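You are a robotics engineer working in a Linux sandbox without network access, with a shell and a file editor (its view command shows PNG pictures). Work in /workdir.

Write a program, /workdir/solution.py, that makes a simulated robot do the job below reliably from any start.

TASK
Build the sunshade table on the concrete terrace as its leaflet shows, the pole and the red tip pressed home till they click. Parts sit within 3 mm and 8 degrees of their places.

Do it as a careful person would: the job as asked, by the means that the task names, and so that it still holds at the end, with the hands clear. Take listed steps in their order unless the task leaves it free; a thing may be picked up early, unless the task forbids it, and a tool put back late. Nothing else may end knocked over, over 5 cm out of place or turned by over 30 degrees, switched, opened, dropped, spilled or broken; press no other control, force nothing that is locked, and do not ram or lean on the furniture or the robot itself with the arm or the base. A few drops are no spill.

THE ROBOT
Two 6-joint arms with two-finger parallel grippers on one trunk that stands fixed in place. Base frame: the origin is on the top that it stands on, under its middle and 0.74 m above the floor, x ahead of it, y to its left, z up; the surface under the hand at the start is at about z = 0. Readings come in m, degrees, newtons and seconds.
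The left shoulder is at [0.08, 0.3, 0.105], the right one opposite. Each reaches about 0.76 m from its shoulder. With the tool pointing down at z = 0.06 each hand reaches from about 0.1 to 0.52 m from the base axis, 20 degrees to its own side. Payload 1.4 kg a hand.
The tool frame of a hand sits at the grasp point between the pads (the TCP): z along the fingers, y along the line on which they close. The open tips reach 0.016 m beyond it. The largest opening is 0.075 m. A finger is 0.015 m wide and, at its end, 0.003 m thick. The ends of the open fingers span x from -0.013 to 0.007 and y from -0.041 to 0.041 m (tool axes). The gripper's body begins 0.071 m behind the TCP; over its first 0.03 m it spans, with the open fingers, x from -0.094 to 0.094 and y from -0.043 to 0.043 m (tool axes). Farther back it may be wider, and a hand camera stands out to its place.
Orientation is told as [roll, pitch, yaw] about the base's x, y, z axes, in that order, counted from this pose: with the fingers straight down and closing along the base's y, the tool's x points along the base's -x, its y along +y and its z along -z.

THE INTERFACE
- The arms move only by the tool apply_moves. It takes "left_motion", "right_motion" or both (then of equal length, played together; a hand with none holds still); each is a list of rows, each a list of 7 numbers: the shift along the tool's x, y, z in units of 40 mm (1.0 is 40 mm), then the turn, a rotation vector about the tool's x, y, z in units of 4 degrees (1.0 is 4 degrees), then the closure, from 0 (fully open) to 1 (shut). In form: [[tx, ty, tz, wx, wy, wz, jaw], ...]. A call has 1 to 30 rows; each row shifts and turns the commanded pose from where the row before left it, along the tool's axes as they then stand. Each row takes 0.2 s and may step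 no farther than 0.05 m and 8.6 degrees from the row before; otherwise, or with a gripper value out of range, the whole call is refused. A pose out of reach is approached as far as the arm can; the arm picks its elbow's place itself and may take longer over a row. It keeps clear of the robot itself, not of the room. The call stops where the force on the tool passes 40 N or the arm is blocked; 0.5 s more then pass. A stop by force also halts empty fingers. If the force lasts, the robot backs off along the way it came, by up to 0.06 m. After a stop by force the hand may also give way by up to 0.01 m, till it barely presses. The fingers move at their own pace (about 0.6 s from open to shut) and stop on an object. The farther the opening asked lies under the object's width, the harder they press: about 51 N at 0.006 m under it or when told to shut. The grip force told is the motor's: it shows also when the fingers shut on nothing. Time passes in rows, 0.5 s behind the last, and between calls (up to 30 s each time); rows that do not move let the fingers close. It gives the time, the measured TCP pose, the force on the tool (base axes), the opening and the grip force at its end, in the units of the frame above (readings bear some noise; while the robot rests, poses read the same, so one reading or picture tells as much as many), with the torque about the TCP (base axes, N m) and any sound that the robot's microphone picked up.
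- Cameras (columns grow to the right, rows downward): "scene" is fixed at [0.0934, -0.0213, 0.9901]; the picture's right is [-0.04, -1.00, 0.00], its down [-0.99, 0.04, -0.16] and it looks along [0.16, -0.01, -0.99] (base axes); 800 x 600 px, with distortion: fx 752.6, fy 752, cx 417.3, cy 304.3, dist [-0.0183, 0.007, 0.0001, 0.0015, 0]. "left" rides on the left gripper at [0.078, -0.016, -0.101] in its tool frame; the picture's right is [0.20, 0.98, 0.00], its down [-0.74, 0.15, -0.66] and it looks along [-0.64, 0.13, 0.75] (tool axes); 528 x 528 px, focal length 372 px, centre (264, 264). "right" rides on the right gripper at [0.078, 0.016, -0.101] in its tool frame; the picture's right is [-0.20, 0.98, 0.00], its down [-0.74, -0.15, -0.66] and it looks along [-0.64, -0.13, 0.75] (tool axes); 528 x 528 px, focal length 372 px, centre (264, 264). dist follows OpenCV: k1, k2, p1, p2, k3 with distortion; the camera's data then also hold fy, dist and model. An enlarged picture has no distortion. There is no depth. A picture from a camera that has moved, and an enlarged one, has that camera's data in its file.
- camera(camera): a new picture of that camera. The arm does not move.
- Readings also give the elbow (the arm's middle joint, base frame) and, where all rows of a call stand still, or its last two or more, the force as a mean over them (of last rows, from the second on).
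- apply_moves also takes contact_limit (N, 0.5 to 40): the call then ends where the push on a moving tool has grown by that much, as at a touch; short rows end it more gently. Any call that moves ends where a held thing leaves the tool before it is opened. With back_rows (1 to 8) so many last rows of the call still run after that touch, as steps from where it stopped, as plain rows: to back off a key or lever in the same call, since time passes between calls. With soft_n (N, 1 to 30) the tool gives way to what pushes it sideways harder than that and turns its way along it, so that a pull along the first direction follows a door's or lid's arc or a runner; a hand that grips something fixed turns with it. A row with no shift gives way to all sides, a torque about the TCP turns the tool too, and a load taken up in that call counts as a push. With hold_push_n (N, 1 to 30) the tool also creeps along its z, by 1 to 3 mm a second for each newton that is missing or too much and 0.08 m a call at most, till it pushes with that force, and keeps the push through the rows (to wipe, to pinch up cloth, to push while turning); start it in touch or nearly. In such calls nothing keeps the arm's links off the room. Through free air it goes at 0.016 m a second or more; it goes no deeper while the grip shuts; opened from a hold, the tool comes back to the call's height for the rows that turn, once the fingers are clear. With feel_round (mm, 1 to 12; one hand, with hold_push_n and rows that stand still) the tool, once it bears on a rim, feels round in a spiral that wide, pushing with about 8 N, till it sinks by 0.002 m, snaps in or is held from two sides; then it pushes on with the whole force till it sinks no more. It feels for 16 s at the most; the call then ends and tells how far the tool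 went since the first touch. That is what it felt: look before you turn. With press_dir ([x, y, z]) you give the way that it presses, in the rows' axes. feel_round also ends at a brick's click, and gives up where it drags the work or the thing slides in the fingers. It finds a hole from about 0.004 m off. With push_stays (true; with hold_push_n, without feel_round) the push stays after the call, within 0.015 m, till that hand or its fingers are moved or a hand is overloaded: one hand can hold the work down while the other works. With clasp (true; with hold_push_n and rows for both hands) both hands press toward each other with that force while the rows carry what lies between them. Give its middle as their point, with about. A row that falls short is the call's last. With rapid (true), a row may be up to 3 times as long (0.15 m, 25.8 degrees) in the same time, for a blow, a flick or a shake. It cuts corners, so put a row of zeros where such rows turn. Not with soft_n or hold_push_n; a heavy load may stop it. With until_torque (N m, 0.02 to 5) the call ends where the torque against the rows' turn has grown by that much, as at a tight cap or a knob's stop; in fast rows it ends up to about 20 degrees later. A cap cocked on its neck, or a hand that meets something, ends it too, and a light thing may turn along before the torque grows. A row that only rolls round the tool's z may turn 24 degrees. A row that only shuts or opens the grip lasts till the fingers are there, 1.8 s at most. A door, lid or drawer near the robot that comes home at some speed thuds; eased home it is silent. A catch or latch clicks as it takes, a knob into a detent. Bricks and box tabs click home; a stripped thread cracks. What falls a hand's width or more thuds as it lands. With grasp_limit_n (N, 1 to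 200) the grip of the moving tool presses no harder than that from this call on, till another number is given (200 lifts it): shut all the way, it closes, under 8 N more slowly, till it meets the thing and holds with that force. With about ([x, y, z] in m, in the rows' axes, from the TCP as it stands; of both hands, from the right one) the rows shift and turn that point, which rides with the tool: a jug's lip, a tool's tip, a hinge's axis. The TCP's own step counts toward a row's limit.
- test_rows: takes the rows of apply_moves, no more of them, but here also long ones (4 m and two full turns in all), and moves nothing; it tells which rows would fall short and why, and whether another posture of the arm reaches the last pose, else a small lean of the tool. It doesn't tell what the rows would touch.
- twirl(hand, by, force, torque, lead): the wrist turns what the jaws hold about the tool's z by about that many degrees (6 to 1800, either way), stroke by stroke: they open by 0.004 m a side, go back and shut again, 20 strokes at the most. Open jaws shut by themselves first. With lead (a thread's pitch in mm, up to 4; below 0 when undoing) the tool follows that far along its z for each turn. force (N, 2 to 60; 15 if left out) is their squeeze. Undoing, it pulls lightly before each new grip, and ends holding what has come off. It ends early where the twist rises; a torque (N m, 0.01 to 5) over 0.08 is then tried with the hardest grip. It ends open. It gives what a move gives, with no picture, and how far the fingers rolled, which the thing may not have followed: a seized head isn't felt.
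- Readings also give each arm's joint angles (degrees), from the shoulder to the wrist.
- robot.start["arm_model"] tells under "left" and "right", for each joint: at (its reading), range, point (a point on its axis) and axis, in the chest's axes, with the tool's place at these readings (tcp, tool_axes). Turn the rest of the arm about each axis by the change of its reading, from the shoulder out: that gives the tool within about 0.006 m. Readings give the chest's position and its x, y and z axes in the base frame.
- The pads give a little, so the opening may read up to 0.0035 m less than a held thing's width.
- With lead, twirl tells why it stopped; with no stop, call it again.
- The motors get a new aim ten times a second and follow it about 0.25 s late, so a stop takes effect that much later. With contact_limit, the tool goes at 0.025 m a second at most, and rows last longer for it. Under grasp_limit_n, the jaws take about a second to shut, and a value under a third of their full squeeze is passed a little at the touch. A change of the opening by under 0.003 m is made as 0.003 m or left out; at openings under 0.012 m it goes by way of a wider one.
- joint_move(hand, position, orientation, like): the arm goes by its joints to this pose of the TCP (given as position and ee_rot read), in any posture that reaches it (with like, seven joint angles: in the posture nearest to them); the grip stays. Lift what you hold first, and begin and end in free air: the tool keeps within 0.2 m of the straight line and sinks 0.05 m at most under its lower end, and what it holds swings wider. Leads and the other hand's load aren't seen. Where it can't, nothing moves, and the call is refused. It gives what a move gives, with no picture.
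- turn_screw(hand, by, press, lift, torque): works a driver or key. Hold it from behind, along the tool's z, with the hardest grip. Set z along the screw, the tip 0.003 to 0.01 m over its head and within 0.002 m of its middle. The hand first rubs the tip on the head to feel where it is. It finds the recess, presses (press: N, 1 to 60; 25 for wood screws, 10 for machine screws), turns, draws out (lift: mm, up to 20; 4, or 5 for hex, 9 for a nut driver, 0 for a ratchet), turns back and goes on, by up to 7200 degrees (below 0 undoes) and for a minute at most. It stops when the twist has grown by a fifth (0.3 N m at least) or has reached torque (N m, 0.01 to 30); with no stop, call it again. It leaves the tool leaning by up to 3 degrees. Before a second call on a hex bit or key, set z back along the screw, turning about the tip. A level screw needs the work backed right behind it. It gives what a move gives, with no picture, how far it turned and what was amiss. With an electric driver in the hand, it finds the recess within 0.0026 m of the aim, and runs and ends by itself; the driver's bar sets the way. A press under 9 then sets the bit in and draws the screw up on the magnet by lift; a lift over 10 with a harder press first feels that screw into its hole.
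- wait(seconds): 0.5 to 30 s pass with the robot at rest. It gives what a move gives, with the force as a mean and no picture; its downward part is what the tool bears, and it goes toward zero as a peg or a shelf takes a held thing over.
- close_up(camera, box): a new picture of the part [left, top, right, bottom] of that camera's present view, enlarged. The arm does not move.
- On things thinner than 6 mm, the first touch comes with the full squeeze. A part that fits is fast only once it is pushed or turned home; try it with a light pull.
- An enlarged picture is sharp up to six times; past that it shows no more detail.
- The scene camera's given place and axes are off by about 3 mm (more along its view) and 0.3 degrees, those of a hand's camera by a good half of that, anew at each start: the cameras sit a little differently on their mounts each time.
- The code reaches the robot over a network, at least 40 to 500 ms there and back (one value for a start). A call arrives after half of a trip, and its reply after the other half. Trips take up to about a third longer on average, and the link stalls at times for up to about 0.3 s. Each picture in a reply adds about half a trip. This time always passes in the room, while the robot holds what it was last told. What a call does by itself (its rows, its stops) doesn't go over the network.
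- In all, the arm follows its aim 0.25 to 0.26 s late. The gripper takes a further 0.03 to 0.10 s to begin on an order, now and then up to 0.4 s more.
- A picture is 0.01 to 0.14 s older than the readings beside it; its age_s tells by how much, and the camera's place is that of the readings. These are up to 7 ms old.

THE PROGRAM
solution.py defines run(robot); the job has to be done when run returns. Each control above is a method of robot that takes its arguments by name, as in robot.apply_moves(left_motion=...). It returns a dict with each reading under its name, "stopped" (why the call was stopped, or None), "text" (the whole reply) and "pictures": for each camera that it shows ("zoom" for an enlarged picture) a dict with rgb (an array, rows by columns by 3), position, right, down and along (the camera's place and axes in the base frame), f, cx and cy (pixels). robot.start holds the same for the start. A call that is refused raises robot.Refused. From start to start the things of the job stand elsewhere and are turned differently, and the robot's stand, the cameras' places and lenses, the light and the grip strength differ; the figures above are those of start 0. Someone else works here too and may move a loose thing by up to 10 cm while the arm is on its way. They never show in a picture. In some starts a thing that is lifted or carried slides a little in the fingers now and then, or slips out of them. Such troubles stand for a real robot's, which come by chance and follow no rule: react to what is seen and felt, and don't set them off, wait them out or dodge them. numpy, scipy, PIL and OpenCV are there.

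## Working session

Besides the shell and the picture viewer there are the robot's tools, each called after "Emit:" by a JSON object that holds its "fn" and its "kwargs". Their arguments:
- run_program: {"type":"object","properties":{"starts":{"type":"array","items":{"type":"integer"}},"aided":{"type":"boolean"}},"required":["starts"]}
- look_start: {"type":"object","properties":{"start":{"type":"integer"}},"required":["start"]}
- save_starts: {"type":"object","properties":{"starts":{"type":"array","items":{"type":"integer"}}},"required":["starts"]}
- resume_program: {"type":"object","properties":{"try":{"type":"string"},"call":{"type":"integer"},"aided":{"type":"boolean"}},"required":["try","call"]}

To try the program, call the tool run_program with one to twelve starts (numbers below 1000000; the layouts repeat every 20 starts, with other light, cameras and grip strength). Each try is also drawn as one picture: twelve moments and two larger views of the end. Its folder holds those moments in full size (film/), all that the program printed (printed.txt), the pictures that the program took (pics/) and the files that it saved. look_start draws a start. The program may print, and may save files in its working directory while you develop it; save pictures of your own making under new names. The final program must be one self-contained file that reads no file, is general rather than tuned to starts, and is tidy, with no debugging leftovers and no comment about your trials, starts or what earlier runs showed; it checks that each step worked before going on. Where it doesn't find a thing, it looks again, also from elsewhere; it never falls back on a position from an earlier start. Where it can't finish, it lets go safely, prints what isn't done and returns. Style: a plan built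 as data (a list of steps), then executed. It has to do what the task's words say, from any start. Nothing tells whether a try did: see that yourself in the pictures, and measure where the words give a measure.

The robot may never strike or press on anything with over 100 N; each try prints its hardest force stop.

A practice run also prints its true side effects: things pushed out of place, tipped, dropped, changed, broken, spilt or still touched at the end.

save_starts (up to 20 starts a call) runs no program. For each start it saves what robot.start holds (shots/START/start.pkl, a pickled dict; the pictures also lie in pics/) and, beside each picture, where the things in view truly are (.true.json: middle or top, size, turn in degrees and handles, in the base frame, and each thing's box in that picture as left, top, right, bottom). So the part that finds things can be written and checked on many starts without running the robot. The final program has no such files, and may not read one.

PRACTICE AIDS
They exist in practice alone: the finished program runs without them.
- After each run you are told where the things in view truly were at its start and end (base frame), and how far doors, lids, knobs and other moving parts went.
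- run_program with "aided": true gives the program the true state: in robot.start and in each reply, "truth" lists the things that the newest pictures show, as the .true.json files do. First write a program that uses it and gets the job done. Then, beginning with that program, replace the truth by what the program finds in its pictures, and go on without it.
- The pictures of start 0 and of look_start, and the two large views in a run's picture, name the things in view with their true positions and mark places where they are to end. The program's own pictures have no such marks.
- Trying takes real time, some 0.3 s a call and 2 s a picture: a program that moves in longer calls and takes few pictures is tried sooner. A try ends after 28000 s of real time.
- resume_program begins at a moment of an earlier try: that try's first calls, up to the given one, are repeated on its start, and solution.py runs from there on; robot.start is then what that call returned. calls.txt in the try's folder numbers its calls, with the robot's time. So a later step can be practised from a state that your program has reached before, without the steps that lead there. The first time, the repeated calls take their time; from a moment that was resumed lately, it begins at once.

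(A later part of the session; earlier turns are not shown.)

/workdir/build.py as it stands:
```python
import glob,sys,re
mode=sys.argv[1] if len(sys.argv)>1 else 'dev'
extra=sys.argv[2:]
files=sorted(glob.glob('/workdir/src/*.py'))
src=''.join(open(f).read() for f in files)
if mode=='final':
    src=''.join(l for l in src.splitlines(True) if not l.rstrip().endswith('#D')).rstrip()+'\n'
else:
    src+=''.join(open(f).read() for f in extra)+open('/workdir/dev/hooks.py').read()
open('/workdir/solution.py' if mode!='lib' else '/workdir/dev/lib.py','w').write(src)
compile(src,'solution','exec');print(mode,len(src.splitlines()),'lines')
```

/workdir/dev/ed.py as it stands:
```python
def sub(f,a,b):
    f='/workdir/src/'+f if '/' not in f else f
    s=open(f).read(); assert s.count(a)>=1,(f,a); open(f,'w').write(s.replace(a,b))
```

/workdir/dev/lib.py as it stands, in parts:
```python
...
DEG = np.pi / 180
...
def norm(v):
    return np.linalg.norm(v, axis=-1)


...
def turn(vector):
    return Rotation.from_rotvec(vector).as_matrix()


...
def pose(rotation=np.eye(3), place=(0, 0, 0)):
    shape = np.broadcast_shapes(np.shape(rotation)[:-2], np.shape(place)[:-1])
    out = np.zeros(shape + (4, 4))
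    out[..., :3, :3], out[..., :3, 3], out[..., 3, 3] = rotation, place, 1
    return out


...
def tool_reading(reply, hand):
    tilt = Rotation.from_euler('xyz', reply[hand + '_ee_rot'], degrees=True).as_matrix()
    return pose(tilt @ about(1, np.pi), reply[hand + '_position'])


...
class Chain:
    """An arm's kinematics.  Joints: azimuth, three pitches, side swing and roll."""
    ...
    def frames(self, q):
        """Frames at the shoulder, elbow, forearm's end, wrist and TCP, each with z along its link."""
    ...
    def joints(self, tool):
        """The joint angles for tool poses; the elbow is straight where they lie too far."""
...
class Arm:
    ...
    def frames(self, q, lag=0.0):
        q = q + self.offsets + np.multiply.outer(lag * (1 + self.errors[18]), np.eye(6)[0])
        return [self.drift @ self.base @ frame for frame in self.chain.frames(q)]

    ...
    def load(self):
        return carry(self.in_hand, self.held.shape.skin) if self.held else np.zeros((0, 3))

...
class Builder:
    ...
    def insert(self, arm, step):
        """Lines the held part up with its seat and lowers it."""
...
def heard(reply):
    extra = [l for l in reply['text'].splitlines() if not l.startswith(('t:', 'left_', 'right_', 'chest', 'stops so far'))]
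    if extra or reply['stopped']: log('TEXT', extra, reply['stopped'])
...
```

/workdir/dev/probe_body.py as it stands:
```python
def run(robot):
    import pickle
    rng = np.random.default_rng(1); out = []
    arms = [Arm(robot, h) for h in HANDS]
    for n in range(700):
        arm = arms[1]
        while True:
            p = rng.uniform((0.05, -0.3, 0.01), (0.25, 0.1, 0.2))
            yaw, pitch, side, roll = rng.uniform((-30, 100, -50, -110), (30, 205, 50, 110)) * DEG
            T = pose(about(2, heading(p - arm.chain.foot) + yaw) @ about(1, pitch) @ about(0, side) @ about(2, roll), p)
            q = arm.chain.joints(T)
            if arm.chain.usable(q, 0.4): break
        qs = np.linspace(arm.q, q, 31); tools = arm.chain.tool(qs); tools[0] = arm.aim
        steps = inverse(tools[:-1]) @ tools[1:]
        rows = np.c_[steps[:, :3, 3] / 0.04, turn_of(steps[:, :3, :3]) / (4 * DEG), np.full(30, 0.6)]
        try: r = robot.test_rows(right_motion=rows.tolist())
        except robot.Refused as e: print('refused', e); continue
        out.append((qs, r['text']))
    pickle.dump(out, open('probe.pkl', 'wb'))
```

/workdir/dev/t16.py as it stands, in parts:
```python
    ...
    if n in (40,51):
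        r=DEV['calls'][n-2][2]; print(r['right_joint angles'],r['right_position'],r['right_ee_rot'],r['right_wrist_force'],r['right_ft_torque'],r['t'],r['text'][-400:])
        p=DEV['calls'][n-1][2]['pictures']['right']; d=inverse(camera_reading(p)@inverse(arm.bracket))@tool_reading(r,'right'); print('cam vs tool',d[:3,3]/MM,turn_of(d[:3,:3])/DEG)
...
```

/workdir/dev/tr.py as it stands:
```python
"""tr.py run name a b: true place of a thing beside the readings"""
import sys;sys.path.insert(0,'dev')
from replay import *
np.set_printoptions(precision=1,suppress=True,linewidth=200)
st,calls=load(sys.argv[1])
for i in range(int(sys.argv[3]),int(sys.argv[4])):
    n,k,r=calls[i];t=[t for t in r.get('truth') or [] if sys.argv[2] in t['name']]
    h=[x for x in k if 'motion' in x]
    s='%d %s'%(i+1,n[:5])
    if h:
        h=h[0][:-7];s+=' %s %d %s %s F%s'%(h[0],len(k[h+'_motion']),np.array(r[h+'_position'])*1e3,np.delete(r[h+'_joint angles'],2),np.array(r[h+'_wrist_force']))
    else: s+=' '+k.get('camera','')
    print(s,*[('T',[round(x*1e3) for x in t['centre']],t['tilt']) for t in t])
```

Emit:
{"fn": "run_program", "kwargs": {"starts": [1,3,4,6,9,10,11,13,16,17,19,7], "aided": true}}

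```text
start 1: the program ran to its end; ended at 1517 s after 962 calls; force stops 0; side effects: none; picture: runs/020_start1/film.png
truly, at the start (base frame, m): toy stool middle [0.234, 0.091, 0.025], turned 58.0 degrees; toy stool middle [0.19, -0.069, 0.013], turned 83.0 degrees; short paper sleeve middle [0.249, 0.015, 0.021], turned 46.0 degrees; round table top middle [0.38, 0.12, 0.015], turned -90.0 degrees; long paper sleeve middle [0.255, 0.137, 0.031], turned -4.0 degrees; large canopy middle [0.38, -0.197, 0.027], turned -90.0 degrees; small canopy middle [0.378, -0.329, 0.02], turned -156.0 degrees; bamboo pole middle [0.385, 0.212, 0.084], turned 90.0 degrees; sunshade tip middle [0.241, 0.229, 0.013], turned -140.0 degrees; sunshade table leaflet middle [0.601, -0.122, 0.133], turned -93.0 degrees; concrete terrace middle [0.33, -0.03, 0.015], turned -90.0 degrees; tower staircase middle [0.275, -0.55, 0.035], turned -90.0 degrees; sunshade work board middle [0.34, -0.03, 0.012], turned -90.0 degrees; water chute middle [0.438, -0.617, 0.048], turned -90.0 degrees; wooden parts holder middle [0.41, -0.625, 0.044], turned -90.0 degrees; beaded lane line middle [0.375, -0.625, 0.023], turned -90.0 degrees
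truly, at the end (base frame, m): toy stool middle [0.332, 0.018, 0.029], turned 139.0 degrees; toy stool middle [0.332, -0.077, 0.029], turned 156.0 degrees; short paper sleeve middle [0.332, -0.03, 0.039], turned 48.0 degrees; round table top middle [0.332, -0.03, 0.058], turned -101.0 degrees; large canopy middle [0.333, -0.031, 0.109], turned -60.0 degrees; small canopy middle [0.331, -0.03, 0.132], turned -148.0 degrees; bamboo pole middle [0.332, -0.029, 0.084], turned 79.0 degrees; sunshade tip middle [0.332, -0.029, 0.158], turned -96.0 degrees; tower staircase middle [0.275, -0.55, 0.035], turned -90.0 degrees; slide tower middle [0.275, -0.63, 0.041], turned -90.0 degrees; beaded lane line middle [0.375, -0.625, 0.023], turned -90.0 degrees; water chute middle [0.438, -0.617, 0.048], turned -90.0 degrees; wooden parts holder middle [0.41, -0.625, 0.044], turned -90.0 degrees
red tip onto the pole: the red tip is not seen at its seat
The sunshade table is built.

start 3: the program ran to its end; ended at 1337 s after 813 calls; force stops 0; side effects: none; picture: runs/020_start3/film.png
truly, at the start (base frame, m): toy stool middle [0.188, 0.102, 0.013], turned 86.0 degrees; toy stool middle [0.226, -0.162, 0.025], turned -101.0 degrees; short paper sleeve middle [0.34, 0.264, 0.021], turned -101.0 degrees; round table top middle [0.38, 0.17, 0.015], turned -90.0 degrees; long paper sleeve middle [0.326, 0.187, 0.031], turned 100.0 degrees; large canopy middle [0.38, -0.147, 0.027], turned -90.0 degrees; small canopy middle [0.231, -0.277, 0.018], turned -127.0 degrees; bamboo pole middle [0.385, 0.262, 0.084], turned 88.0 degrees; sunshade tip middle [0.231, 0.142, 0.013], turned 108.0 degrees; tower staircase middle [0.275, -0.5, 0.035],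 turned -90.0 degrees; water chute middle [0.438, -0.567, 0.048], turned -90.0 degrees; wooden parts holder middle [0.41, -0.575, 0.044], turned -90.0 degrees; beaded lane line middle [0.375, -0.575, 0.023], turned -90.0 degrees; sunshade work board middle [0.34, 0.02, 0.012], turned -90.0 degrees; concrete terrace middle [0.33, 0.02, 0.015], turned -90.0 degrees; slide tower middle [0.275, -0.58, 0.041], turned -90.0 degrees
truly, at the end (base frame, m): toy stool middle [0.331, -0.029, 0.029], turned -80.0 degrees; large canopy middle [0.333, 0.018, 0.109], turned -51.0 degrees; small canopy middle [0.332, 0.019, 0.132], turned -10.0 degrees; bamboo pole middle [0.331, 0.019, 0.084], turned 45.0 degrees; sunshade tip middle [0.331, 0.019, 0.158], turned 83.0 degrees; concrete terrace middle [0.331, 0.019, 0.015], turned -90.0 degrees; sunshade work board middle [0.34, 0.02, 0.012], turned -90.0 degrees
The sunshade table is built.

start 4: the program ran to its end; ended at 1390 s after 853 calls; force stops 0; side effects: none; picture: runs/020_start4/film.png
truly, at the start (base frame, m): toy stool middle [0.225, -0.227, 0.025], turned -17.0 degrees; toy stool middle [0.372, -0.315, 0.025], turned -78.0 degrees; short paper sleeve middle [0.231, -0.1, 0.021], turned 56.0 degrees; round table top middle [0.38, 0.12, 0.015], turned -90.0 degrees; long paper sleeve middle [0.339, 0.216, 0.031], turned 65.0 degrees; large canopy middle [0.38, -0.197, 0.027], turned -90.0 degrees; small canopy middle [0.231, -0.329, 0.018], turned 83.0 degrees; bamboo pole middle [0.385, 0.212, 0.084], turned 90.0 degrees; sunshade tip middle [0.343, 0.309, 0.007], turned -107.0 degrees; concrete terrace middle [0.33, -0.03, 0.015], turned -90.0 degrees; tower staircase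 middle [0.275, -0.55, 0.035], turned -90.0 degrees; sunshade work board middle [0.34, -0.03, 0.012], turned -90.0 degrees; water chute middle [0.438, -0.617, 0.048], turned -90.0 degrees; wooden parts holder middle [0.41, -0.625, 0.044], turned -90.0 degrees; beaded lane line middle [0.375, -0.625, 0.023], turned -90.0 degrees; sunshade table leaflet middle [0.583, -0.002, 0.133], turned -92.0 degrees
truly, at the end (base frame, m): toy stool middle [0.33, -0.078, 0.029], turned -76.0 degrees; toy stool middle [0.33, 0.018, 0.029], turned -28.0 degrees; short paper sleeve middle [0.33, -0.03, 0.039], turned 77.0 degrees; round table top middle [0.33, -0.03, 0.058], turned -119.0 degrees; large canopy middle [0.332, -0.031, 0.109], turned -51.0 degrees; small canopy middle [0.329, -0.03, 0.132], turned -171.0 degrees; bamboo pole middle [0.33, -0.03, 0.084], turned 21.0 degrees; sunshade tip middle [0.33, -0.03, 0.158], turned 88.0 degrees; tower staircase middle [0.275, -0.55, 0.035], turned -90.0 degrees; slide tower middle [0.275, -0.63, 0.041], turned -90.0 degrees; beaded lane line middle [0.375, -0.625, 0.023], turned -90.0 degrees; striped lifebuoy middle [0.225, -0.695, 0.007], turned -90.0 degrees; wooden parts holder middle [0.41, -0.625, 0.044], turned -90.0 degrees; water chute middle [0.438, -0.617, 0.048], turned -90.0 degrees
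The sunshade table is built.

start 6: the program ran to its end; ended at 629 s after 339 calls; force stops 0; side effects: none; picture: runs/020_start6/film.png
truly, at the start (base frame, m): toy stool middle [0.144, -0.211, 0.025], turned 110.0 degrees; toy stool middle [0.133, -0.058, 0.025], turned 87.0 degrees; short paper sleeve middle [0.229, 0.295, 0.021], turned 46.0 degrees; round table top middle [0.28, 0.17, 0.015], turned -90.0 degrees; long paper sleeve middle [0.111, 0.052, 0.025], turned 21.0 degrees; large canopy middle [0.28, -0.147, 0.027], turned -90.0 degrees; small canopy middle [0.225, -0.277, 0.02], turned 161.0 degrees; bamboo pole middle [0.285, 0.262, 0.084], turned 90.0 degrees; sunshade tip middle [0.37, 0.287, 0.007], turned 107.0 degrees; sunshade table leaflet middle [0.514, 0.062, 0.133], turned -91.0 degrees; sunshade work board middle [0.24, 0.02, 0.012], turned -90.0 degrees; concrete terrace middle [0.23, 0.02, 0.015], turned -90.0 degrees
truly, at the end (base frame, m): short paper sleeve middle [0.234, 0.394, 0.007], turned -57.0 degrees; round table top middle [0.28, 0.17, 0.015], turned -90.0 degrees; long paper sleeve middle [0.111, 0.052, 0.025], turned 21.0 degrees; large canopy middle [0.28, -0.147, 0.027], turned -90.0 degrees; bamboo pole middle [0.23, 0.02, 0.084], turned 0.0 degrees; sunshade tip middle [0.37, 0.287, 0.007], turned 107.0 degrees; sunshade work board middle [0.24, 0.02, 0.012], turned -90.0 degrees; concrete terrace middle [0.23, 0.02, 0.015], turned -90.0 degrees
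short sleeve onto the pole: the right arm was stopped: out of reach
short sleeve onto the pole: the right arm was stopped: out of reach
short sleeve onto the pole: the right arm was stopped: out of reach
short sleeve onto the pole: the right arm was stopped: out of reach
short sleeve onto the pole: the right arm was stopped: out of reach
short sleeve onto the pole: the right arm was stopped: out of reach
short sleeve onto the pole: no free way for the right arm
short sleeve onto the pole: no free way for the right arm
Not done: short sleeve onto the pole; table top onto the pole; long sleeve onto the pole; large canopy onto the pole; small canopy onto the pole; red tip onto the pole

start 9: the program ran to its end; ended at 1594 s after 989 calls; force stops 0; side effects: none; picture: runs/020_start9/film.png
truly, at the start (base frame, m): toy stool middle [0.249, -0.298, 0.025], turned -146.0 degrees; toy stool middle [0.191, -0.227, 0.013], turned -78.0 degrees; short paper sleeve middle [0.282, 0.252, 0.021], turned 75.0 degrees; round table top middle [0.38, 0.12, 0.015], turned -90.0 degrees; long paper sleeve middle [0.439, 0.22, 0.031], turned 12.0 degrees; large canopy middle [0.363, -0.178, 0.027], turned 89.0 degrees; small canopy middle [0.328, -0.324, 0.02], turned 159.0 degrees; bamboo pole middle [0.385, 0.212, 0.084], turned 90.0 degrees; sunshade tip middle [0.243, 0.022, 0.013], turned 126.0 degrees; concrete terrace middle [0.33, -0.03, 0.015], turned -90.0 degrees; tower staircase middle [0.275, -0.55, 0.035], turned -90.0 degrees; sunshade work board middle [0.34, -0.03, 0.012], turned -90.0 degrees; sunshade table leaflet middle [0.592, -0.039, 0.133], turned -90.0 degrees; water chute middle [0.438, -0.617, 0.048], turned -90.0 degrees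; wooden parts holder middle [0.41, -0.625, 0.044], turned -90.0 degrees; beaded lane line middle [0.375, -0.625, 0.023], turned -90.0 degrees
truly, at the end (base frame, m): toy stool middle [0.33, 0.018, 0.029], turned -77.0 degrees; toy stool middle [0.33, -0.078, 0.029], turned 111.0 degrees; round table top middle [0.33, -0.03, 0.058], turned 44.0 degrees; large canopy middle [0.33, -0.028, 0.109], turned 109.0 degrees; small canopy middle [0.33, -0.03, 0.132], turned -130.0 degrees; bamboo pole middle [0.33, -0.03, 0.084], turned 50.0 degrees; sunshade tip middle [0.33, -0.03, 0.158], turned -80.0 degrees
short sleeve onto the pole: the short blue sleeve and its seat are not seen from two sides
short sleeve onto the pole: the short blue sleeve and its seat are not seen from two sides
The sunshade table is built.

start 10: the program ran to its end; ended at 1619 s after 940 calls; force stops 0; side effects: none; picture: runs/020_start10/film.png
truly, at the start (base frame, m): toy stool middle [0.247, -0.13, 0.025], turned -108.0 degrees; toy stool middle [0.595, -0.262, 0.025], turned 160.0 degrees; short paper sleeve middle [0.248, 0.211, 0.015], turned 132.0 degrees; round table top middle [0.29, 0.035, 0.015], turned -45.0 degrees; long paper sleeve middle [0.144, 0.01, 0.031], turned -9.0 degrees; large canopy middle [0.514, -0.189, 0.027], turned -45.0 degrees; small canopy middle [0.511, -0.385, 0.018], turned -12.0 degrees; bamboo pole middle [0.228, 0.104, 0.084], turned 135.0 degrees; sunshade tip middle [0.313, -0.183, 0.013], turned 53.0 degrees; concrete terrace middle [0.361, -0.106, 0.015], turned -45.0 degrees; sunshade work board middle [0.368, -0.099, 0.012], turned -45.0 degrees; sunshade table leaflet middle [0.552, 0.069, 0.133],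 turned -43.0 degrees; tower staircase middle [0.689, -0.513, 0.035], turned -45.0 degrees
truly, at the end (base frame, m): toy stool middle [0.326, -0.071, 0.029], turned -103.0 degrees; toy stool middle [0.394, -0.139, 0.029], turned -175.0 degrees; round table top middle [0.36, -0.105, 0.058], turned 74.0 degrees; large canopy middle [0.361, -0.107, 0.109], turned -44.0 degrees; small canopy middle [0.36, -0.104, 0.132], turned 75.0 degrees; bamboo pole middle [0.36, -0.106, 0.084], turned 53.0 degrees; sunshade tip middle [0.36, -0.106, 0.158], turned -97.0 degrees
long sleeve onto the pole: the left arm was stopped: out of reach
The sunshade table is built.

start 11: the program ran to its end; ended at 1923 s after 1101 calls; force stops 0; side effects: none; picture: runs/020_start11/film.png
truly, at the start (base frame, m): toy stool middle [0.373, -0.262, 0.025], turned -80.0 degrees; toy stool middle [0.183, 0.056, 0.013], turned 65.0 degrees; short paper sleeve middle [0.252, 0.273, 0.021], turned 135.0 degrees; round table top middle [0.38, 0.17, 0.015], turned -90.0 degrees; long paper sleeve middle [0.277, -0.092, 0.031], turned -154.0 degrees; large canopy middle [0.412, -0.151, 0.027], turned 171.0 degrees; small canopy middle [0.208, -0.174, 0.018], turned -102.0 degrees; bamboo pole middle [0.385, 0.262, 0.084], turned 90.0 degrees; sunshade tip middle [0.373, 0.304, 0.013], turned 159.0 degrees; tower staircase middle [0.275, -0.5, 0.035], turned -90.0 degrees; water chute middle [0.438, -0.567, 0.048], turned -90.0 degrees; wooden parts holder middle [0.41, -0.575, 0.044], turned -90.0 degrees; sunshade work board middle [0.34, 0.02, 0.012], turned -90.0 degrees; beaded lane line middle [0.375, -0.575, 0.023], turned -90.0 degrees; concrete terrace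 middle [0.33, 0.02, 0.015], turned -90.0 degrees; sunshade table leaflet middle [0.61, -0.007, 0.133], turned -90.0 degrees
truly, at the end (base frame, m): toy stool middle [0.33, 0.068, 0.029], turned -49.0 degrees; toy stool middle [0.331, -0.028, 0.029], turned 176.0 degrees; round table top middle [0.331, 0.019, 0.058], turned -109.0 degrees; long paper sleeve middle [0.331, 0.02, 0.087], turned -144.0 degrees; large canopy middle [0.329, 0.019, 0.109], turned -170.0 degrees; small canopy middle [0.331, 0.019, 0.132], turned -50.0 degrees; bamboo pole middle [0.33, 0.02, 0.084], turned 10.0 degrees; sunshade tip middle [0.331, 0.02, 0.158], turned 59.0 degrees
short sleeve onto the pole: the short blue sleeve and its seat are not seen from two sides
red tip onto the pole: the red tip has not found its way in
The sunshade table is built.

start 13: the program ran to its end; ended at 1141 s after 782 calls; force stops 0; side effects: none; picture: runs/020_start13/film.png
truly, at the start (base frame, m): toy stool middle [0.315, 0.025, 0.025], turned -2.0 degrees; toy stool middle [0.234, -0.032, 0.025], turned -88.0 degrees; short paper sleeve middle [0.45, 0.146, 0.021], turned -100.0 degrees; round table top middle [0.38, 0.07, 0.015], turned -90.0 degrees; long paper sleeve middle [0.253, 0.201, 0.031], turned -31.0 degrees; large canopy middle [0.414, -0.232, 0.027], turned -1.0 degrees; small canopy middle [0.347, -0.366, 0.02], turned -78.0 degrees; bamboo pole middle [0.385, 0.162, 0.084], turned 90.0 degrees; sunshade tip middle [0.367, 0.254, 0.007], turned 79.0 degrees; sunshade table leaflet middle [0.595, -0.166, 0.133], turned -91.0 degrees; concrete terrace middle [0.33, -0.08, 0.015], turned -90.0 degrees; sunshade work board middle [0.34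, -0.08, 0.012], turned -90.0 degrees; tower staircase middle [0.275, -0.6, 0.035], turned -90.0 degrees; water chute middle [0.438, -0.667, 0.048], turned -90.0 degrees; wooden parts holder middle [0.41, -0.675, 0.044], turned -90.0 degrees; beaded lane line middle [0.375, -0.675, 0.023], turned -90.0 degrees
truly, at the end (base frame, m): toy stool middle [0.329, -0.128, 0.029], turned 48.0 degrees; toy stool middle [0.329, -0.032, 0.029], turned -58.0 degrees; short paper sleeve middle [0.33, -0.08, 0.039], turned 11.0 degrees; round table top middle [0.329, -0.079, 0.058], turned 120.0 degrees; large canopy middle [0.331, -0.079, 0.109], turned 30.0 degrees; small canopy middle [0.33, -0.08, 0.132], turned -10.0 degrees; bamboo pole middle [0.329, -0.08, 0.084], turned 50.0 degrees; sunshade tip middle [0.329, -0.08, 0.158], turned 59.0 degrees; tower staircase middle [0.275, -0.6, 0.035], turned -90.0 degrees; slide tower middle [0.275, -0.68, 0.041], turned -90.0 degrees; beaded lane line middle [0.375, -0.675, 0.023], turned -90.0 degrees; water chute middle [0.438, -0.667, 0.048], turned -90.0 degrees; wooden parts holder middle [0.41, -0.675, 0.044], turned -90.0 degrees; striped lifebuoy middle [0.225, -0.745, 0.007], turned -90.0 degrees; concrete terrace middle [0.329, -0.08, 0.015], turned -90.0 degrees; sunshade table leaflet middle [0.595, -0.166, 0.133], turned -91.0 degrees
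The sunshade table is built.

start 16: the program ran to its end; ended at 1342 s after 819 calls; force stops 0; side effects: none; picture: runs/020_start16/film.png
truly, at the start (base frame, m): toy stool middle [0.232, -0.072, 0.025], turned -118.0 degrees; toy stool middle [0.265, -0.17, 0.025], turned -90.0 degrees; short paper sleeve middle [0.264, 0.205, 0.021], turned -32.0 degrees; round table top middle [0.38, 0.17, 0.015], turned -90.0 degrees; long paper sleeve middle [0.311, 0.242, 0.031], turned -108.0 degrees; large canopy middle [0.389, -0.167, 0.027], turned 76.0 degrees; small canopy middle [0.237, -0.277, 0.018], turned 27.0 degrees; bamboo pole middle [0.385, 0.262, 0.084], turned 90.0 degrees; sunshade tip middle [0.362, 0.341, 0.007], turned 115.0 degrees; tower staircase middle [0.275, -0.5, 0.035], turned -90.0 degrees; water chute middle [0.438, -0.567, 0.048], turned -90.0 degrees; wooden parts holder middle [0.41, -0.575, 0.044], turned -90.0 degrees; sunshade table leaflet middle [0.593, -0.083, 0.133], turned -88.0 degrees; beaded lane line middle [0.375, -0.575, 0.023], turned -90.0 degrees; sunshade work board middle [0.34, 0.02, 0.012], turned -90.0 degrees; concrete terrace middle [0.33, 0.02, 0.015], turned -90.0 degrees
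truly, at the end (base frame, m): toy stool middle [0.329, 0.068, 0.029], turned -98.0 degrees; short paper sleeve middle [0.33, 0.02, 0.039], turned -53.0 degrees; round table top middle [0.33, 0.02, 0.058], turned -118.0 degrees; long paper sleeve middle [0.33, 0.02, 0.087], turned -159.0 degrees; large canopy middle [0.329, 0.022, 0.109], turned 110.0 degrees; small canopy middle [0.329, 0.021, 0.132], turned 150.0 degrees; bamboo pole middle [0.33, 0.02, 0.084], turned 15.0 degrees; sunshade tip middle [0.33, 0.02, 0.158], turned -81.0 degrees; tower staircase middle [0.275, -0.5, 0.035], turned -90.0 degrees; slide tower middle [0.275, -0.58, 0.041], turned -90.0 degrees; beaded lane line middle [0.375, -0.575, 0.023], turned -90.0 degrees; striped lifebuoy middle [0.225, -0.645, 0.007], turned -90.0 degrees; wooden parts holder middle [0.41, -0.575, 0.044], turned -90.0 degrees; water chute middle [0.438, -0.567, 0.048], turned -90.0 degrees
The sunshade table is built.

start 17: the program ran to its end; ended at 1329 s after 637 calls; force stops 0; side effects: none; picture: runs/020_start17/film.png
truly, at the start (base frame, m): toy stool middle [0.133, 0.013, 0.013], turned -92.0 degrees; toy stool middle [0.18, -0.09, 0.025], turned 86.0 degrees; short paper sleeve middle [0.185, 0.09, 0.021], turned 74.0 degrees; round table top middle [0.33, 0.12, 0.015], turned -90.0 degrees; long paper sleeve middle [0.185, 0.16, 0.031], turned 149.0 degrees; large canopy middle [0.33, -0.197, 0.027], turned -90.0 degrees; bamboo pole middle [0.335, 0.212, 0.084], turned 90.0 degrees; sunshade tip middle [0.159, 0.24, 0.008], turned -162.0 degrees; concrete terrace middle [0.28, -0.03, 0.015], turned -90.0 degrees; sunshade work board middle [0.29, -0.03, 0.012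], turned -90.0 degrees; sunshade table leaflet middle [0.541, 0.003, 0.133], turned -89.0 degrees; tower staircase middle [0.225, -0.55, 0.035], turned -90.0 degrees; water chute middle [0.388, -0.617, 0.048], turned -90.0 degrees; wooden parts holder middle [0.36, -0.625, 0.044], turned -90.0 degrees; beaded lane line middle [0.325, -0.625, 0.023], turned -90.0 degrees
truly, at the end (base frame, m): toy stool middle [0.28, -0.078, 0.029], turned -22.0 degrees; toy stool middle [0.28, 0.018, 0.029], turned 86.0 degrees; round table top middle [0.28, -0.029, 0.058], turned -110.0 degrees; long paper sleeve middle [0.185, 0.16, 0.031], turned 149.0 degrees; large canopy middle [0.33, -0.197, 0.027], turned -90.0 degrees; small canopy middle [0.157, -0.244, 0.018], turned -1.0 degrees; bamboo pole middle [0.28, -0.03, 0.084], turned 43.0 degrees; sunshade tip middle [0.159, 0.24, 0.008], turned -163.0 degrees
pole into the terrace: the bamboo pole and its seat are not seen from two sides
long sleeve onto the pole: no grasp reaches the long pink sleeve
long sleeve onto the pole: no grasp reaches the long pink sleeve
long sleeve onto the pole: no grasp reaches the long pink sleeve
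long sleeve onto the pole: no grasp reaches the long pink sleeve
long sleeve onto the pole: no grasp reaches the long pink sleeve
long sleeve onto the pole: no grasp reaches the long pink sleeve
long sleeve onto the pole: no grasp reaches the long pink sleeve
long sleeve onto the pole: no grasp reaches the long pink sleeve
Not done: long sleeve onto the pole; large canopy onto the pole; small canopy onto the pole; red tip onto the pole

start 19: the program ran to its end; ended at 610 s after 333 calls; force stops 0; side effects: bamboo pole is still touched; picture: runs/020_start19/film.png
truly, at the start (base frame, m): toy stool middle [0.193, -0.211, 0.013], turned -67.0 degrees; toy stool middle [0.187, -0.346, 0.013], turned 101.0 degrees; short paper sleeve middle [0.44, 0.15, 0.021], turned 160.0 degrees; round table top middle [0.38, 0.07, 0.015], turned -90.0 degrees; long paper sleeve middle [0.207, 0.229, 0.025], turned 179.0 degrees; large canopy middle [0.38, -0.247, 0.027], turned -90.0 degrees; small canopy middle [0.319, -0.375, 0.02], turned 82.0 degrees; bamboo pole middle [0.385, 0.162, 0.084], turned 90.0 degrees; sunshade tip middle [0.209, 0.025, 0.007], turned 74.0 degrees; concrete terrace middle [0.33, -0.08, 0.015], turned -90.0 degrees; sunshade work board middle [0.34, -0.08, 0.012], turned -90.0 degrees; sunshade table leaflet middle [0.597, 0.031, 0.133], turned -94.0 degrees; tower staircase middle [0.275, -0.6, 0.035], turned -90.0 degrees; wooden parts holder middle [0.41, -0.675, 0.044], turned -90.0 degrees; beaded lane line middle [0.375, -0.675, 0.023], turned -90.0 degrees
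truly, at the end (base frame, m): toy stool middle [0.33, -0.032, 0.029], turned -146.0 degrees; toy stool middle [0.33, -0.128, 0.029], turned 3.0 degrees; short paper sleeve middle [0.44, 0.15, 0.021], turned 160.0 degrees; round table top middle [0.38, 0.07, 0.015], turned -90.0 degrees; long paper sleeve middle [0.207, 0.229, 0.025], turned 179.0 degrees; large canopy middle [0.349, -0.221, 0.027], turned -91.0 degrees; small canopy middle [0.319, -0.375, 0.02], turned 82.0 degrees; bamboo pole middle [0.208, 0.425, 0.133], turned 153.0 degrees; sunshade tip middle [0.209, 0.025, 0.007], turned 74.0 degrees
pole into the terrace: the bamboo pole sits badly in the fingers
pole into the terrace: the bamboo pole sits badly in the fingers
pole into the terrace: there is no room to put the bamboo pole down
pole into the terrace: there is no room to put the bamboo pole down
pole into the terrace: there is no room to put the bamboo pole down
pole into the terrace: there is no room to put the bamboo pole down
pole into the terrace: there is no room to put the bamboo pole down
pole into the terrace: there is no room to put the bamboo pole down
Not done: pole into the terrace; short sleeve onto the pole; table top onto the pole; long sleeve onto the pole; large canopy onto the pole; small canopy onto the pole; red tip onto the pole

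start 7: the program ran to its end; ended at 1390 s after 804 calls; force stops 0; side effects: none; picture: runs/020_start7/film.png
truly, at the start (base frame, m): toy stool middle [0.18, -0.114, 0.025], turned -70.0 degrees; toy stool middle [0.134, -0.162, 0.025], turned 13.0 degrees; short paper sleeve middle [0.207, 0.316, 0.021], turned -126.0 degrees; round table top middle [0.28, 0.17, 0.015], turned -90.0 degrees; long paper sleeve middle [0.216, 0.198, 0.031], turned -36.0 degrees; large canopy middle [0.28, -0.147, 0.027], turned -90.0 degrees; small canopy middle [0.278, -0.274, 0.02], turned 20.0 degrees; bamboo pole middle [0.285, 0.262, 0.084], turned 90.0 degrees; sunshade tip middle [0.145, 0.087, 0.013], turned 17.0 degrees; sunshade table leaflet middle [0.484, -0.001, 0.133], turned -90.0 degrees; tower staircase middle [0.175, -0.5, 0.035], turned -90.0 degrees; sunshade work board middle [0.24, 0.02, 0.012], turned -90.0 degrees; concrete terrace middle [0.23, 0.02, 0.015], turned -90.0 degrees
truly, at the end (base frame, m): toy stool middle [0.23, 0.068, 0.029], turned -20.0 degrees; toy stool middle [0.229, -0.028, 0.029], turned 162.0 degrees; large canopy middle [0.231, 0.019, 0.109], turned -50.0 degrees; small canopy middle [0.229, 0.021, 0.132], turned 109.0 degrees; bamboo pole middle [0.23, 0.02, 0.084], turned 51.0 degrees; sunshade tip middle [0.23, 0.02, 0.158], turned 71.0 degrees; beaded lane line middle [0.275, -0.575, 0.023], turned -90.0 degrees; tower staircase middle [0.175, -0.5, 0.035], turned -90.0 degrees; slide tower middle [0.175, -0.58, 0.041], turned -90.0 degrees; wooden parts holder middle [0.31, -0.575, 0.044], turned -90.0 degrees
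The sunshade table is built.
```

```bash
cd /workdir; grep -n -A60 "===== short sleeve" runs/020_start6/log.txt | grep -v support | cut -c1-330 | head -60
```

```text
291:[275 84s] ===== short sleeve onto the pole
292-[276 84s] TEXT ["left joints allow a turn about the tool's z of: [140.0, -140.0]"] None
293-[277 86s] TEXT ["right joints allow a turn about the tool's z of: [30.0, -220.0]"] None
294-[278 86s] TEXT ["right joints allow a turn about the tool's z of: [120.0, -120.0]"] None
295-[280 86s] terrace [-0.2  0.1  0. ] 0.0 deg 0.99 419
296-[280 89s] plan short blue sleeve left 3.2
297-[281 89s] TEXT ["left joints allow a turn about the tool's z of: [140.0, -140.0]"] None
298-[282 89s] TEXT ["left joints allow a turn about the tool's z of: [100.0, -20.0]"] None
299-[284 89s]   relook [ 0.4  0.9 -0.2]
301-[285 89s] TEXT ["left joints allow a turn about the tool's z of: [100.0, -20.0]"] None
302-[286 89s] TEXT ["left joints allow a turn about the tool's z of: [110.0, -20.0]"] None
303-[287 89s] TEXT ["left joints allow a turn about the tool's z of: [100.0, -20.0]"] None
304-[288 89s] TEXT ["left joints allow a turn about the tool's z of: [100.0, -20.0]"] None
305-[289 89s] TEXT ["left joints allow a turn about the tool's z of: [100.0, -20.0]"] None
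306-[290 89s] TEXT ["left joints allow a turn about the tool's z of: [100.0, -30.0]"] None
307-[291 89s] TEXT ["left joints allow a turn about the tool's z of: [100.0, -30.0]"] None
308-[291 89s]   gripped left width 14.6 of 16.0 left -0.9
309-[292 89s] TEXT ["left joints allow a turn about the tool's z of: [100.0, -20.0]"] None
310-[293 89s] TEXT ["left joints allow a turn about the tool's z of: [100.0, -30.0]"] None
311-[294 89s] TEXT ["left joints allow a turn about the tool's z of: [100.0, -30.0]"] None
312-[295 89s] TEXT ["left joints allow a turn about the tool's z of: [100.0, -30.0]"] None
314-[297 89s]   in hand [-0.3  0.5 -0.3] [-0.5 -0.4 -0.2] width 14.6
315-[298 90s] TEXT ["left joints allow a turn about the tool's z of: [110.0, -140.0]"] None
316-[299 90s] TEXT ["left joints allow a turn about the tool's z of: [10.0, -230.0]"] None
317-[300 90s] TEXT ["left joints allow a turn about the tool's z of: [10.0, -230.0]"] None
319-[302 91s]   in hand [-0.1  0.   0.1] [-0.  -0.1 -0. ] width 14.6
320-[303 92s] TEXT ["right joints allow a turn about the tool's z of: [160.0, -80.0]"] None
321-[304 92s] TEXT ["right joints allow a turn about the tool's z of: [220.0, -20.0]"] None
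322-[306 93s]   line up [ 1.1  0.8 12.8] tilt [ 0.2 -0.3] drift [ 1.  -0.3  0.9] ways [-70.2] [[100, 0], [94, 91]]
323-[307 95s] TEXT ["right hand out of reach, approached as far as the arm can: row 28 (row 28: the arm can't take that pose from this posture; short by 0.012 m and 5.0 degrees)", "right joints allow a turn about the tool's z of: [0.0, 0.0]"] None
324-[307 95s] TROUBLE the right arm was stopped: out of reach
325-[308 95s] TEXT ["left joints allow a turn about the tool's z of: [10.0, -230.0]"] None
326-[309 95s] TEXT ["right joints allow a turn about the tool's z of: [0.0, 0.0]"] None
327:[309 95s] ===== short sleeve onto the pole
328-[310 96s] TEXT ["left joints allow a turn about the tool's z of: [90.0, -170.0]"] None
329-[311 96s] TEXT ["left joints allow a turn about the tool's z of: [140.0, -140.0]"] None
330-[312 96s] TEXT ['right hand out of reach, approached as far as the arm can: row 4 (row 4: joint 4 at its end (1 is at the shoulder); short by 0.027 m and 5.0 degrees)', "right joints allow a turn about the tool's z of: [110.0, 0.0]"] None
331-[312 96s] TROUBLE the right arm was stopped: out of reach
332-[313 96s] TEXT ["left joints allow a turn about the tool's z of: [140.0, -140.0]"] None
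333-[314 96s] TEXT ["right joints allow a turn about the tool's z of: [110.0, 0.0]"] None
334:[314 96s] ===== short sleeve onto the pole
335-[315 96s] TEXT ['right hand out of reach, approached as far as the arm can: row 1 (row 1: joint 4 at its end (1 is at the shoulder); short by 0.007 m and 2.0 degrees)', "right joints allow a turn about the tool's z of: [110.0, 0.0]"] None
336-[315 96s] TROUBLE the right arm was stopped: out of reach
337-[316 96s] TEXT ["left joints allow a turn about the tool's z of: [140.0, -140.0]"] None
338-[317 96s] TEXT ["right joints allow a turn about the tool's z of: [110.0, 0.0]"] None
339:[317 96s] ===== short sleeve onto the pole
340-[318 96s] TEXT ['right hand out of reach, approached as far as the arm can: row 1 (row 1: joint 4 at its end (1 is at the shoulder); short by 0.008 m and 2.0 degrees)', "right joints allow a turn about the tool's z of: [110.0, 0.0]"] None
341-[318 96s] TROUBLE the right arm was stopped: out of reach
342-[319 96s] TEXT ["left joints allow a turn about the tool's z of: [140.0, -140.0]"] None
343-[320 96s] TEXT ["right joints allow a turn about the tool's z of: [110.0, 0.0]"] None
344:[320 96s] ===== short sleeve onto the pole
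345-[321 97s] TEXT ['right hand out of reach, approached as far as the arm can: row 1 (row 1: joint 4 at its end (1 is at the shoulder); short by 0.007 m and 2.0 degrees)', "right joints allow a turn about the tool's z of: [110.0, 0.0]"] None
346-[321 97s] TROUBLE the right arm was stopped: out of reach
347-[322 97s] TEXT ["left joints allow a turn about the tool's z of: [140.0, -140.0]"] None
348-[323 97s] TEXT ["right joints allow a turn about the tool's z of: [110.0, 0.0]"] None
349:[323 97s] ===== short sleeve onto the pole
350-[324 97s] TEXT ['right hand out of reach, approached as far as the arm can: row 1 (row 1: joint 4 at its end (1 is at the shoulder); short by 0.008 m and 1.0 degrees)', "right joints allow a turn about the tool's z of: [110.0, 0.0]"] None
351-[324 97s] TROUBLE the right arm was stopped: out of reach
352-[325 97s] TEXT ["left joints allow a turn about the tool's z of: [140.0, -140.0]"] None
353-[326 97s] TEXT ["right joints allow a turn about the tool's z of: [110.0, 0.0]"] None
```

```bash
cd /workdir && grep -A70 "===== pole" runs/020_start19/log.txt | cut -c1-250 | head -50; echo; grep -A40 "===== long" runs/020_start17/log.txt | cut -c1-200 | head -30; grep " at " runs/020_start17/log.txt | head -20
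```

```text
[291 103s] ===== pole into the terrace
[292 103s] TEXT ["left joints allow a turn about the tool's z of: [140.0, -140.0]"] None
[293 104s] TEXT ["right joints allow a turn about the tool's z of: [110.0, -130.0]"] None
[294 104s] TEXT ["right joints allow a turn about the tool's z of: [120.0, -120.0]"] None
[296 104s] terrace [-0. -0.  0.] -0.0 deg 0.99 437
[296 106s] plan bamboo pole left 6.1
[297 106s] TEXT ["left joints allow a turn about the tool's z of: [140.0, -140.0]"] None
[298 106s] TEXT ["left joints allow a turn about the tool's z of: [120.0, -120.0]"] None
[299 106s]   relook [ 0.2  0.3 -0.4]
[299 106s]   support bamboo pole 0.83 0.86 184
[300 106s] TEXT ["left joints allow a turn about the tool's z of: [120.0, -120.0]"] None
[301 106s] TEXT ["left joints allow a turn about the tool's z of: [120.0, -120.0]"] None
[302 106s] TEXT ["left joints allow a turn about the tool's z of: [120.0, -120.0]"] None
[303 106s] TEXT ["left joints allow a turn about the tool's z of: [120.0, -120.0]"] None
[304 106s] TEXT ["left joints allow a turn about the tool's z of: [120.0, -120.0]"] None
[305 106s] TEXT ["left joints allow a turn about the tool's z of: [120.0, -120.0]"] None
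[306 106s] TEXT ["left joints allow a turn about the tool's z of: [120.0, -120.0]"] None
[307 106s] TEXT ["left joints allow a turn about the tool's z of: [120.0, -120.0]"] None
[308 106s] TEXT ["left joints allow a turn about the tool's z of: [120.0, -120.0]"] None
[309 107s] TEXT ["left joints allow a turn about the tool's z of: [120.0, -120.0]"] None
[310 107s] TEXT ["left joints allow a turn about the tool's z of: [120.0, -120.0]"] None
[311 107s] TEXT ["left joints allow a turn about the tool's z of: [120.0, -120.0]"] None
[311 107s]   gripped left width 6.7 of 8.0 left -0.9
[312 107s] TEXT ["left joints allow a turn about the tool's z of: [120.0, -120.0]"] None
[313 107s] TEXT ["left joints allow a turn about the tool's z of: [120.0, -120.0]"] None
[314 107s] TEXT ["left joints allow a turn about the tool's z of: [120.0, -120.0]"] None
[315 107s]   support bamboo pole 0.72 0.79 198
[315 107s]   in hand [-1.2 -0.2  0.1] [-0.2 -2.9  0.1] width 6.7
[315 107s] TROUBLE the bamboo pole sits badly in the fingers
[316 107s] TEXT ["left joints allow a turn about the tool's z of: [120.0, -120.0]"] None
[317 107s] TEXT ["right joints allow a turn about the tool's z of: [120.0, -120.0]"] None
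[317 107s] ===== pole into the terrace
[318 107s] TEXT ["left joints allow a turn about the tool's z of: [140.0, -140.0]"] None
[319 107s] terrace [-0.  0.  0.] 0.0 deg 0.99 437
[319 107s] TROUBLE the bamboo pole sits badly in the fingers
[320 107s] TEXT ["left joints allow a turn about the tool's z of: [140.0, -140.0]"] None
[321 107s] TEXT ["right joints allow a turn about the tool's z of: [120.0, -120.0]"] None
[321 107s] ===== pole into the terrace
[321 108s] TROUBLE there is no room to put the bamboo pole down
[322 108s] TEXT ["left joints allow a turn about the tool's z of: [140.0, -140.0]"] None
[323 108s] TEXT ["right joints allow a turn about the tool's z of: [120.0, -120.0]"] None
[323 108s] ===== pole into the terrace
[323 109s] TROUBLE there is no room to put the bamboo pole down
[324 109s] TEXT ["left joints allow a turn about the tool's z of: [140.0, -140.0]"] None
[325 109s] TEXT ["right joints allow a turn about the tool's z of: [120.0, -120.0]"] None
[325 109s] ===== pole into the terrace
[325 110s] TROUBLE there is no room to put the bamboo pole down
[326 110s] TEXT ["left joints allow a turn about the tool's z of: [140.0, -140.0]"] None
[327 110s] TEXT ["right joints allow a turn about the tool's z of: [120.0, -120.0]"] None
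[327 110s] ===== pole into the terrace

[586 156s] ===== long sleeve onto the pole
[587 156s] TEXT ["left joints allow a turn about the tool's z of: [140.0, -140.0]"] None
[588 157s] TEXT ["right joints allow a turn about the tool's z of: [60.0, -180.0]"] None
[589 157s] TEXT ["right joints allow a turn about the tool's z of: [120.0, -120.0]"] None
[591 158s] terrace [0.  0.1 0. ] -0.0 deg 0.99 344
[592 159s]   support small canopy 0.57 0.38 143
[593 160s]   support small canopy 0.40 0.91 14
[593 160s]   MISSING small canopy
[593 162s] plan long pink sleeve None inf
[593 178s] plan long pink sleeve None inf
[593 204s] plan long pink sleeve None inf
[593 245s] TROUBLE no grasp reaches the long pink sleeve
[594 245s] TEXT ["left joints allow a turn about the tool's z of: [140.0, -140.0]"] None
[595 245s] TEXT ["right joints allow a turn about the tool's z of: [120.0, -120.0]"] None
[595 245s] ===== long sleeve onto the pole
[597 245s] terrace [0. 0. 0.] -0.0 deg 0.99 344
[598 247s]   support small canopy 0.58 0.39 143
[599 247s]   support small canopy 0.34 0.91 14
[599 247s]   MISSING small canopy
[599 249s] plan long pink sleeve None inf
[599 264s] plan long pink sleeve None inf
[599 286s] plan long pink sleeve None inf
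[599 324s] TROUBLE no grasp reaches the long pink sleeve
[600 324s] TEXT ["left joints allow a turn about the tool's z of: [140.0, -140.0]"] None
[601 324s] TEXT ["right joints allow a turn about the tool's z of: [120.0, -120.0]"] None
[601 324s] ===== long sleeve onto the pole
[603 325s] terrace [-0.  0.  0.] 0.0 deg 1.00 344
[604 326s]   support small canopy 0.58 0.38 143
[605 326s]   support small canopy 0.39 0.91 14
[605 326s]   MISSING small canopy
[68 38s]   at large canopy [  48.9 -166.1   29.2] tilt 0.0 err [-0.3  1.1  2.2] true tilt 0
[70 39s]   at round table top [ 50.  150.   15.1] tilt 0.1 err [-0.8  0.3  0.1] true tilt 0
[71 42s]   at stool [-100.1  -60.1   24.5] tilt 0.8 err [ 0.2 -0.6 -0.5] true tilt 0
[72 46s]   at stool [-146.9   42.8   13.2] tilt 84.4 err [-0.2 -1.   0.2] true tilt 86
[73 47s]   at short blue sleeve [-95.  120.2  21. ] tilt 0.2 err [-0.7 -0.3 -0. ] true tilt 0
[74 48s]   at long pink sleeve [-118.5 -217.9    8. ] tilt 89.8 err [ -22.4 -408.5  -23. ] true tilt 0
[75 51s]   at red tip [-120.6  270.8    7. ] tilt 90.9 err [-1.   0.2 -1. ] true tilt 107
[76 51s]   at bamboo pole [ 55.1 242.2  83.4] tilt 0.3 err [-1.2  0.5 -0.6] true tilt 0
```

```bash
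cd /workdir && python3 - <<'E'
import sys;sys.path.insert(0,'dev')
from ed import sub
sub('dev/hooks.py',"if not l.startswith(('t:', 'left_', 'right_', 'chest', 'stops so far'))]","if not l.startswith(('t:', 'left_', 'right_', 'chest', 'stops so far')) and 'joints allow' not in l]")
from replay import *
from lib import *
st,calls=load('runs/020_start6')
ch=Chain(st,'right');print(ch.low/DEG,ch.high/DEG)
for i in range(302,314):
    n,k,r=calls[i]
    if 'right_motion' in k:
        print(i+1,len(k['right_motion']),r['right_joint angles'],ch.joints(tool_reading(r,'right'))/DEG)
aim=tool_reading(calls[303][2],'right')
for row in calls[306][1]['right_motion']:
    aim=aim@pose(turn(np.array(row[3:6])*4*DEG),np.array(row[:3])*.04);print(ch.joints(aim)/DEG,norm(ch.frames(ch.joints(aim))[3][:2,3]-ch.foot[:2]).round(3))
E
python3 dev/tr.py runs/020_start6 xx 305 308; ls runs/020_start17/snap | head -30; grep -v TEXT runs/020_start17/log.txt | sed -n '20,50p' | cut -c1-150
```

```text
[-148.   -88.    12.   -74.2  -88.  -112. ] [173.  118.  161.2 101.8  88.  112. ]
303 30 [-54.1, -3.1, 0.0, 77.3, 63.7, 30.2, -36.7] [-54.1  -3.1  63.6  77.4 -59.7 -36.6]
304 24 [24.0, -2.7, 0.0, 98.1, 76.5, 30.7, -92.7] [ 24.   -2.6  84.2  90.3 -59.3 -92.9]
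307 30 [24.6, -44.4, 0.0, 79.5, 75.0, 39.6, -12.8] [-154.4  -26.4   68.7  207.9   49.4  167.7]
309 3 [24.6, -44.4, 0.0, 79.5, 75.0, 39.6, -12.8] [-151.6  -26.5   69.2  208.6   46.9  169. ]
312 30 [31.9, -47.6, 0.0, 78.7, 86.7, 48.6, -20.7] [-148.3  -22.6   68.7  196.2   41.6  159.1]
314 3 [31.7, -47.6, 0.0, 78.7, 86.9, 48.5, -21.1] [-148.4  -22.6   68.7  196.    41.6  158.9]
[ 22.9  -3.7  83.7  90.1 -60.8 -89. ] 0.264
[ 21.9  -5.2  83.8  90.6 -62.6 -86.9] 0.257
[ 20.4  -8.2  81.8  90.  -64.2 -84. ] 0.245
[ 18.9 -11.2  79.7  89.4 -65.8 -81.1] 0.231
[ 17.5 -13.9  78.   88.8 -67.3 -78.4] 0.217
[ 16.1 -17.   76.   88.  -68.9 -75.4] 0.199
[ 14.7 -20.   74.1  87.2 -70.4 -72.4] 0.18
[ 13.5 -22.8  72.4  86.4 -71.8 -69.5] 0.161
[ 12.2 -26.   70.5  85.3 -73.1 -66.2] 0.138
[ 12.1 -28.8  68.5  84.1 -72.8 -62.7] 0.115
[ 12.5 -31.6  66.4  82.8 -71.9 -59.2] 0.091
[ 13.8 -34.7  64.3  81.2 -70.1 -55. ] 0.063
[ 17.1 -37.8  62.7  78.9 -66.2 -50.6] 0.036
[ 43.  -41.2  62.1  74.4 -40.  -43.7] 0.01
[171.7 -13.5  23.8 157.4  87.3  35.2] 0.019
[-178.7  -14.3   56.   222.    80.3  129. ] 0.049
[-176.4  -12.5   57.1  224.8   77.6  134.5] 0.066
[-173.7  -13.9   58.1  223.4   74.4  138. ] 0.059
[-171.2  -15.3   59.2  222.    71.2  141.5] 0.052
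[-168.8  -16.6   60.2  220.4   68.2  144.9] 0.044
[-166.4  -18.1   61.2  218.8   65.1  148.5] 0.037
[-164.4  -19.5   62.1  217.1   62.6  151.6] 0.03
[-163.   -20.9   63.   215.1   60.4  154.7] 0.023
[-163.1  -22.2   63.6  212.7   59.7  156.8] 0.016
[-168.3  -23.    62.5  207.8   63.7  154.9] 0.009
[142.5 -40.1  60.4  97.1  63.1  25. ] 0.003
[ 61.8 -44.8  68.5  81.1 -14.    1.1] 0.007
[ 52.8 -44.3  69.6  82.9 -22.1   2.3] 0.014
[ 52.5 -43.9  71.1  83.9 -21.5   5.6] 0.021
[ 54.4 -43.6  72.8  84.5 -18.7   9.7] 0.028
306 close right
307 apply r 30 [  90.  -152.3  423.7] [ 24.6 -44.4  79.5  75.   39.6 -12.8] F[-1.1 -1.2 -0.3]
308 apply l 3 [227.4  15.9 202. ] [  78.2    2.7   91.8   79.5  113.3 -101.9] F[-0.2  0.3 -0.3]
0007_site.jpg
0068_find_large_canopy.jpg
0069_find_small_canopy.jpg
0070_find_round_table_top.jpg
0071_find_stool.jpg
0072_find_stool.jpg
0073_find_short_blue_sleeve.jpg
0074_find_long_pink_sleeve.jpg
0075_find_red_tip.jpg
0076_find_bamboo_pole.jpg
0079_find_small_canopy.jpg
0080_find_small_canopy.jpg
0084_find_small_canopy.jpg
0085_find_small_canopy.jpg
0100_find_small_canopy.jpg
0137_before_stool.jpg
0153_held_stool.jpg
0156_held_stool.jpg
0158_line_stool.jpg
0178_measure_stool.jpg
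0190_measure_stool.jpg
0197_find_small_canopy.jpg
0198_find_small_canopy.jpg
0202_before_stool.jpg
0216_held_stool.jpg
0219_held_stool.jpg
0246_find_small_canopy.jpg
0247_find_small_canopy.jpg
0251_before_stool.jpg
0266_held_stool.jpg
[63 35s] cal right [ 21.6  21.9  72.   91.9 -34.7   1.1] edges 0.81 478 pred [-2.2  0.2  1.2] [-0.   0.3  0.1]
[63 35s] errors [-13.4  -5.9  -2.8] [-0.4 -0.5 -0.1  0.1 -0.1  0.2 -1.9 -0.7 -0.5] [-1.7  0.8 -0.1] [ 0. -0.  0.] -0.7432261163814701 [1.2 1.1 1. ]
[65 37s] ===== stool into the left well
[67 37s] terrace [-0.  0.  0.] 0.0 deg 0.99 490
[68 38s]   support large canopy 0.70 1.00 217
[68 38s]   at large canopy [  48.9 -166.1   29.2] tilt 0.0 err [-0.3  1.1  2.2] true tilt 0
[69 39s]   support small canopy 0.56 0.37 143
[69 39s]   MISSING small canopy
[70 39s]   support round table top 1.00 0.98 101
[70 39s]   at round table top [ 50.  150.   15.1] tilt 0.1 err [-0.8  0.3  0.1] true tilt 0
[71 42s]   support stool 0.95 0.89 130
[71 42s]   at stool [-100.1  -60.1   24.5] tilt 0.8 err [ 0.2 -0.6 -0.5] true tilt 0
[72 46s]   support stool 0.80 0.68 130
[72 46s]   at stool [-146.9   42.8   13.2] tilt 84.4 err [-0.2 -1.   0.2] true tilt 86
[73 47s]   support short blue sleeve 1.00 0.94 110
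[73 47s]   at short blue sleeve [-95.  120.2  21. ] tilt 0.2 err [-0.7 -0.3 -0. ] true tilt 0
[74 48s]   support long pink sleeve 0.51 1.00 38
[74 48s]   at long pink sleeve [-118.5 -217.9    8. ] tilt 89.8 err [ -22.4 -408.5  -23. ] true tilt 0
[75 51s]   support red tip 0.62 0.99 77
[75 51s]   at red tip [-120.6  270.8    7. ] tilt 90.9 err [-1.   0.2 -1. ] true tilt 107
[76 51s]   support bamboo pole 0.89 0.95 202
[76 51s]   at bamboo pole [ 55.1 242.2  83.4] tilt 0.3 err [-1.2  0.5 -0.6] true tilt 0
[78 51s] terrace [-0. -0.  0.] -0.0 deg 0.99 490
[79 53s]   support small canopy 0.57 0.37 143
[80 53s]   support small canopy 0.24 0.51 54
[80 53s]   MISSING small canopy
[83 54s] terrace [0. 0. 0.] 0.0 deg 0.99 490
[84 55s]   support small canopy 0.59 0.37 143
[85 56s]   support small canopy 0.25 0.47 54
[85 56s]   MISSING small canopy
[89 56s]   MISSING small canopy
```

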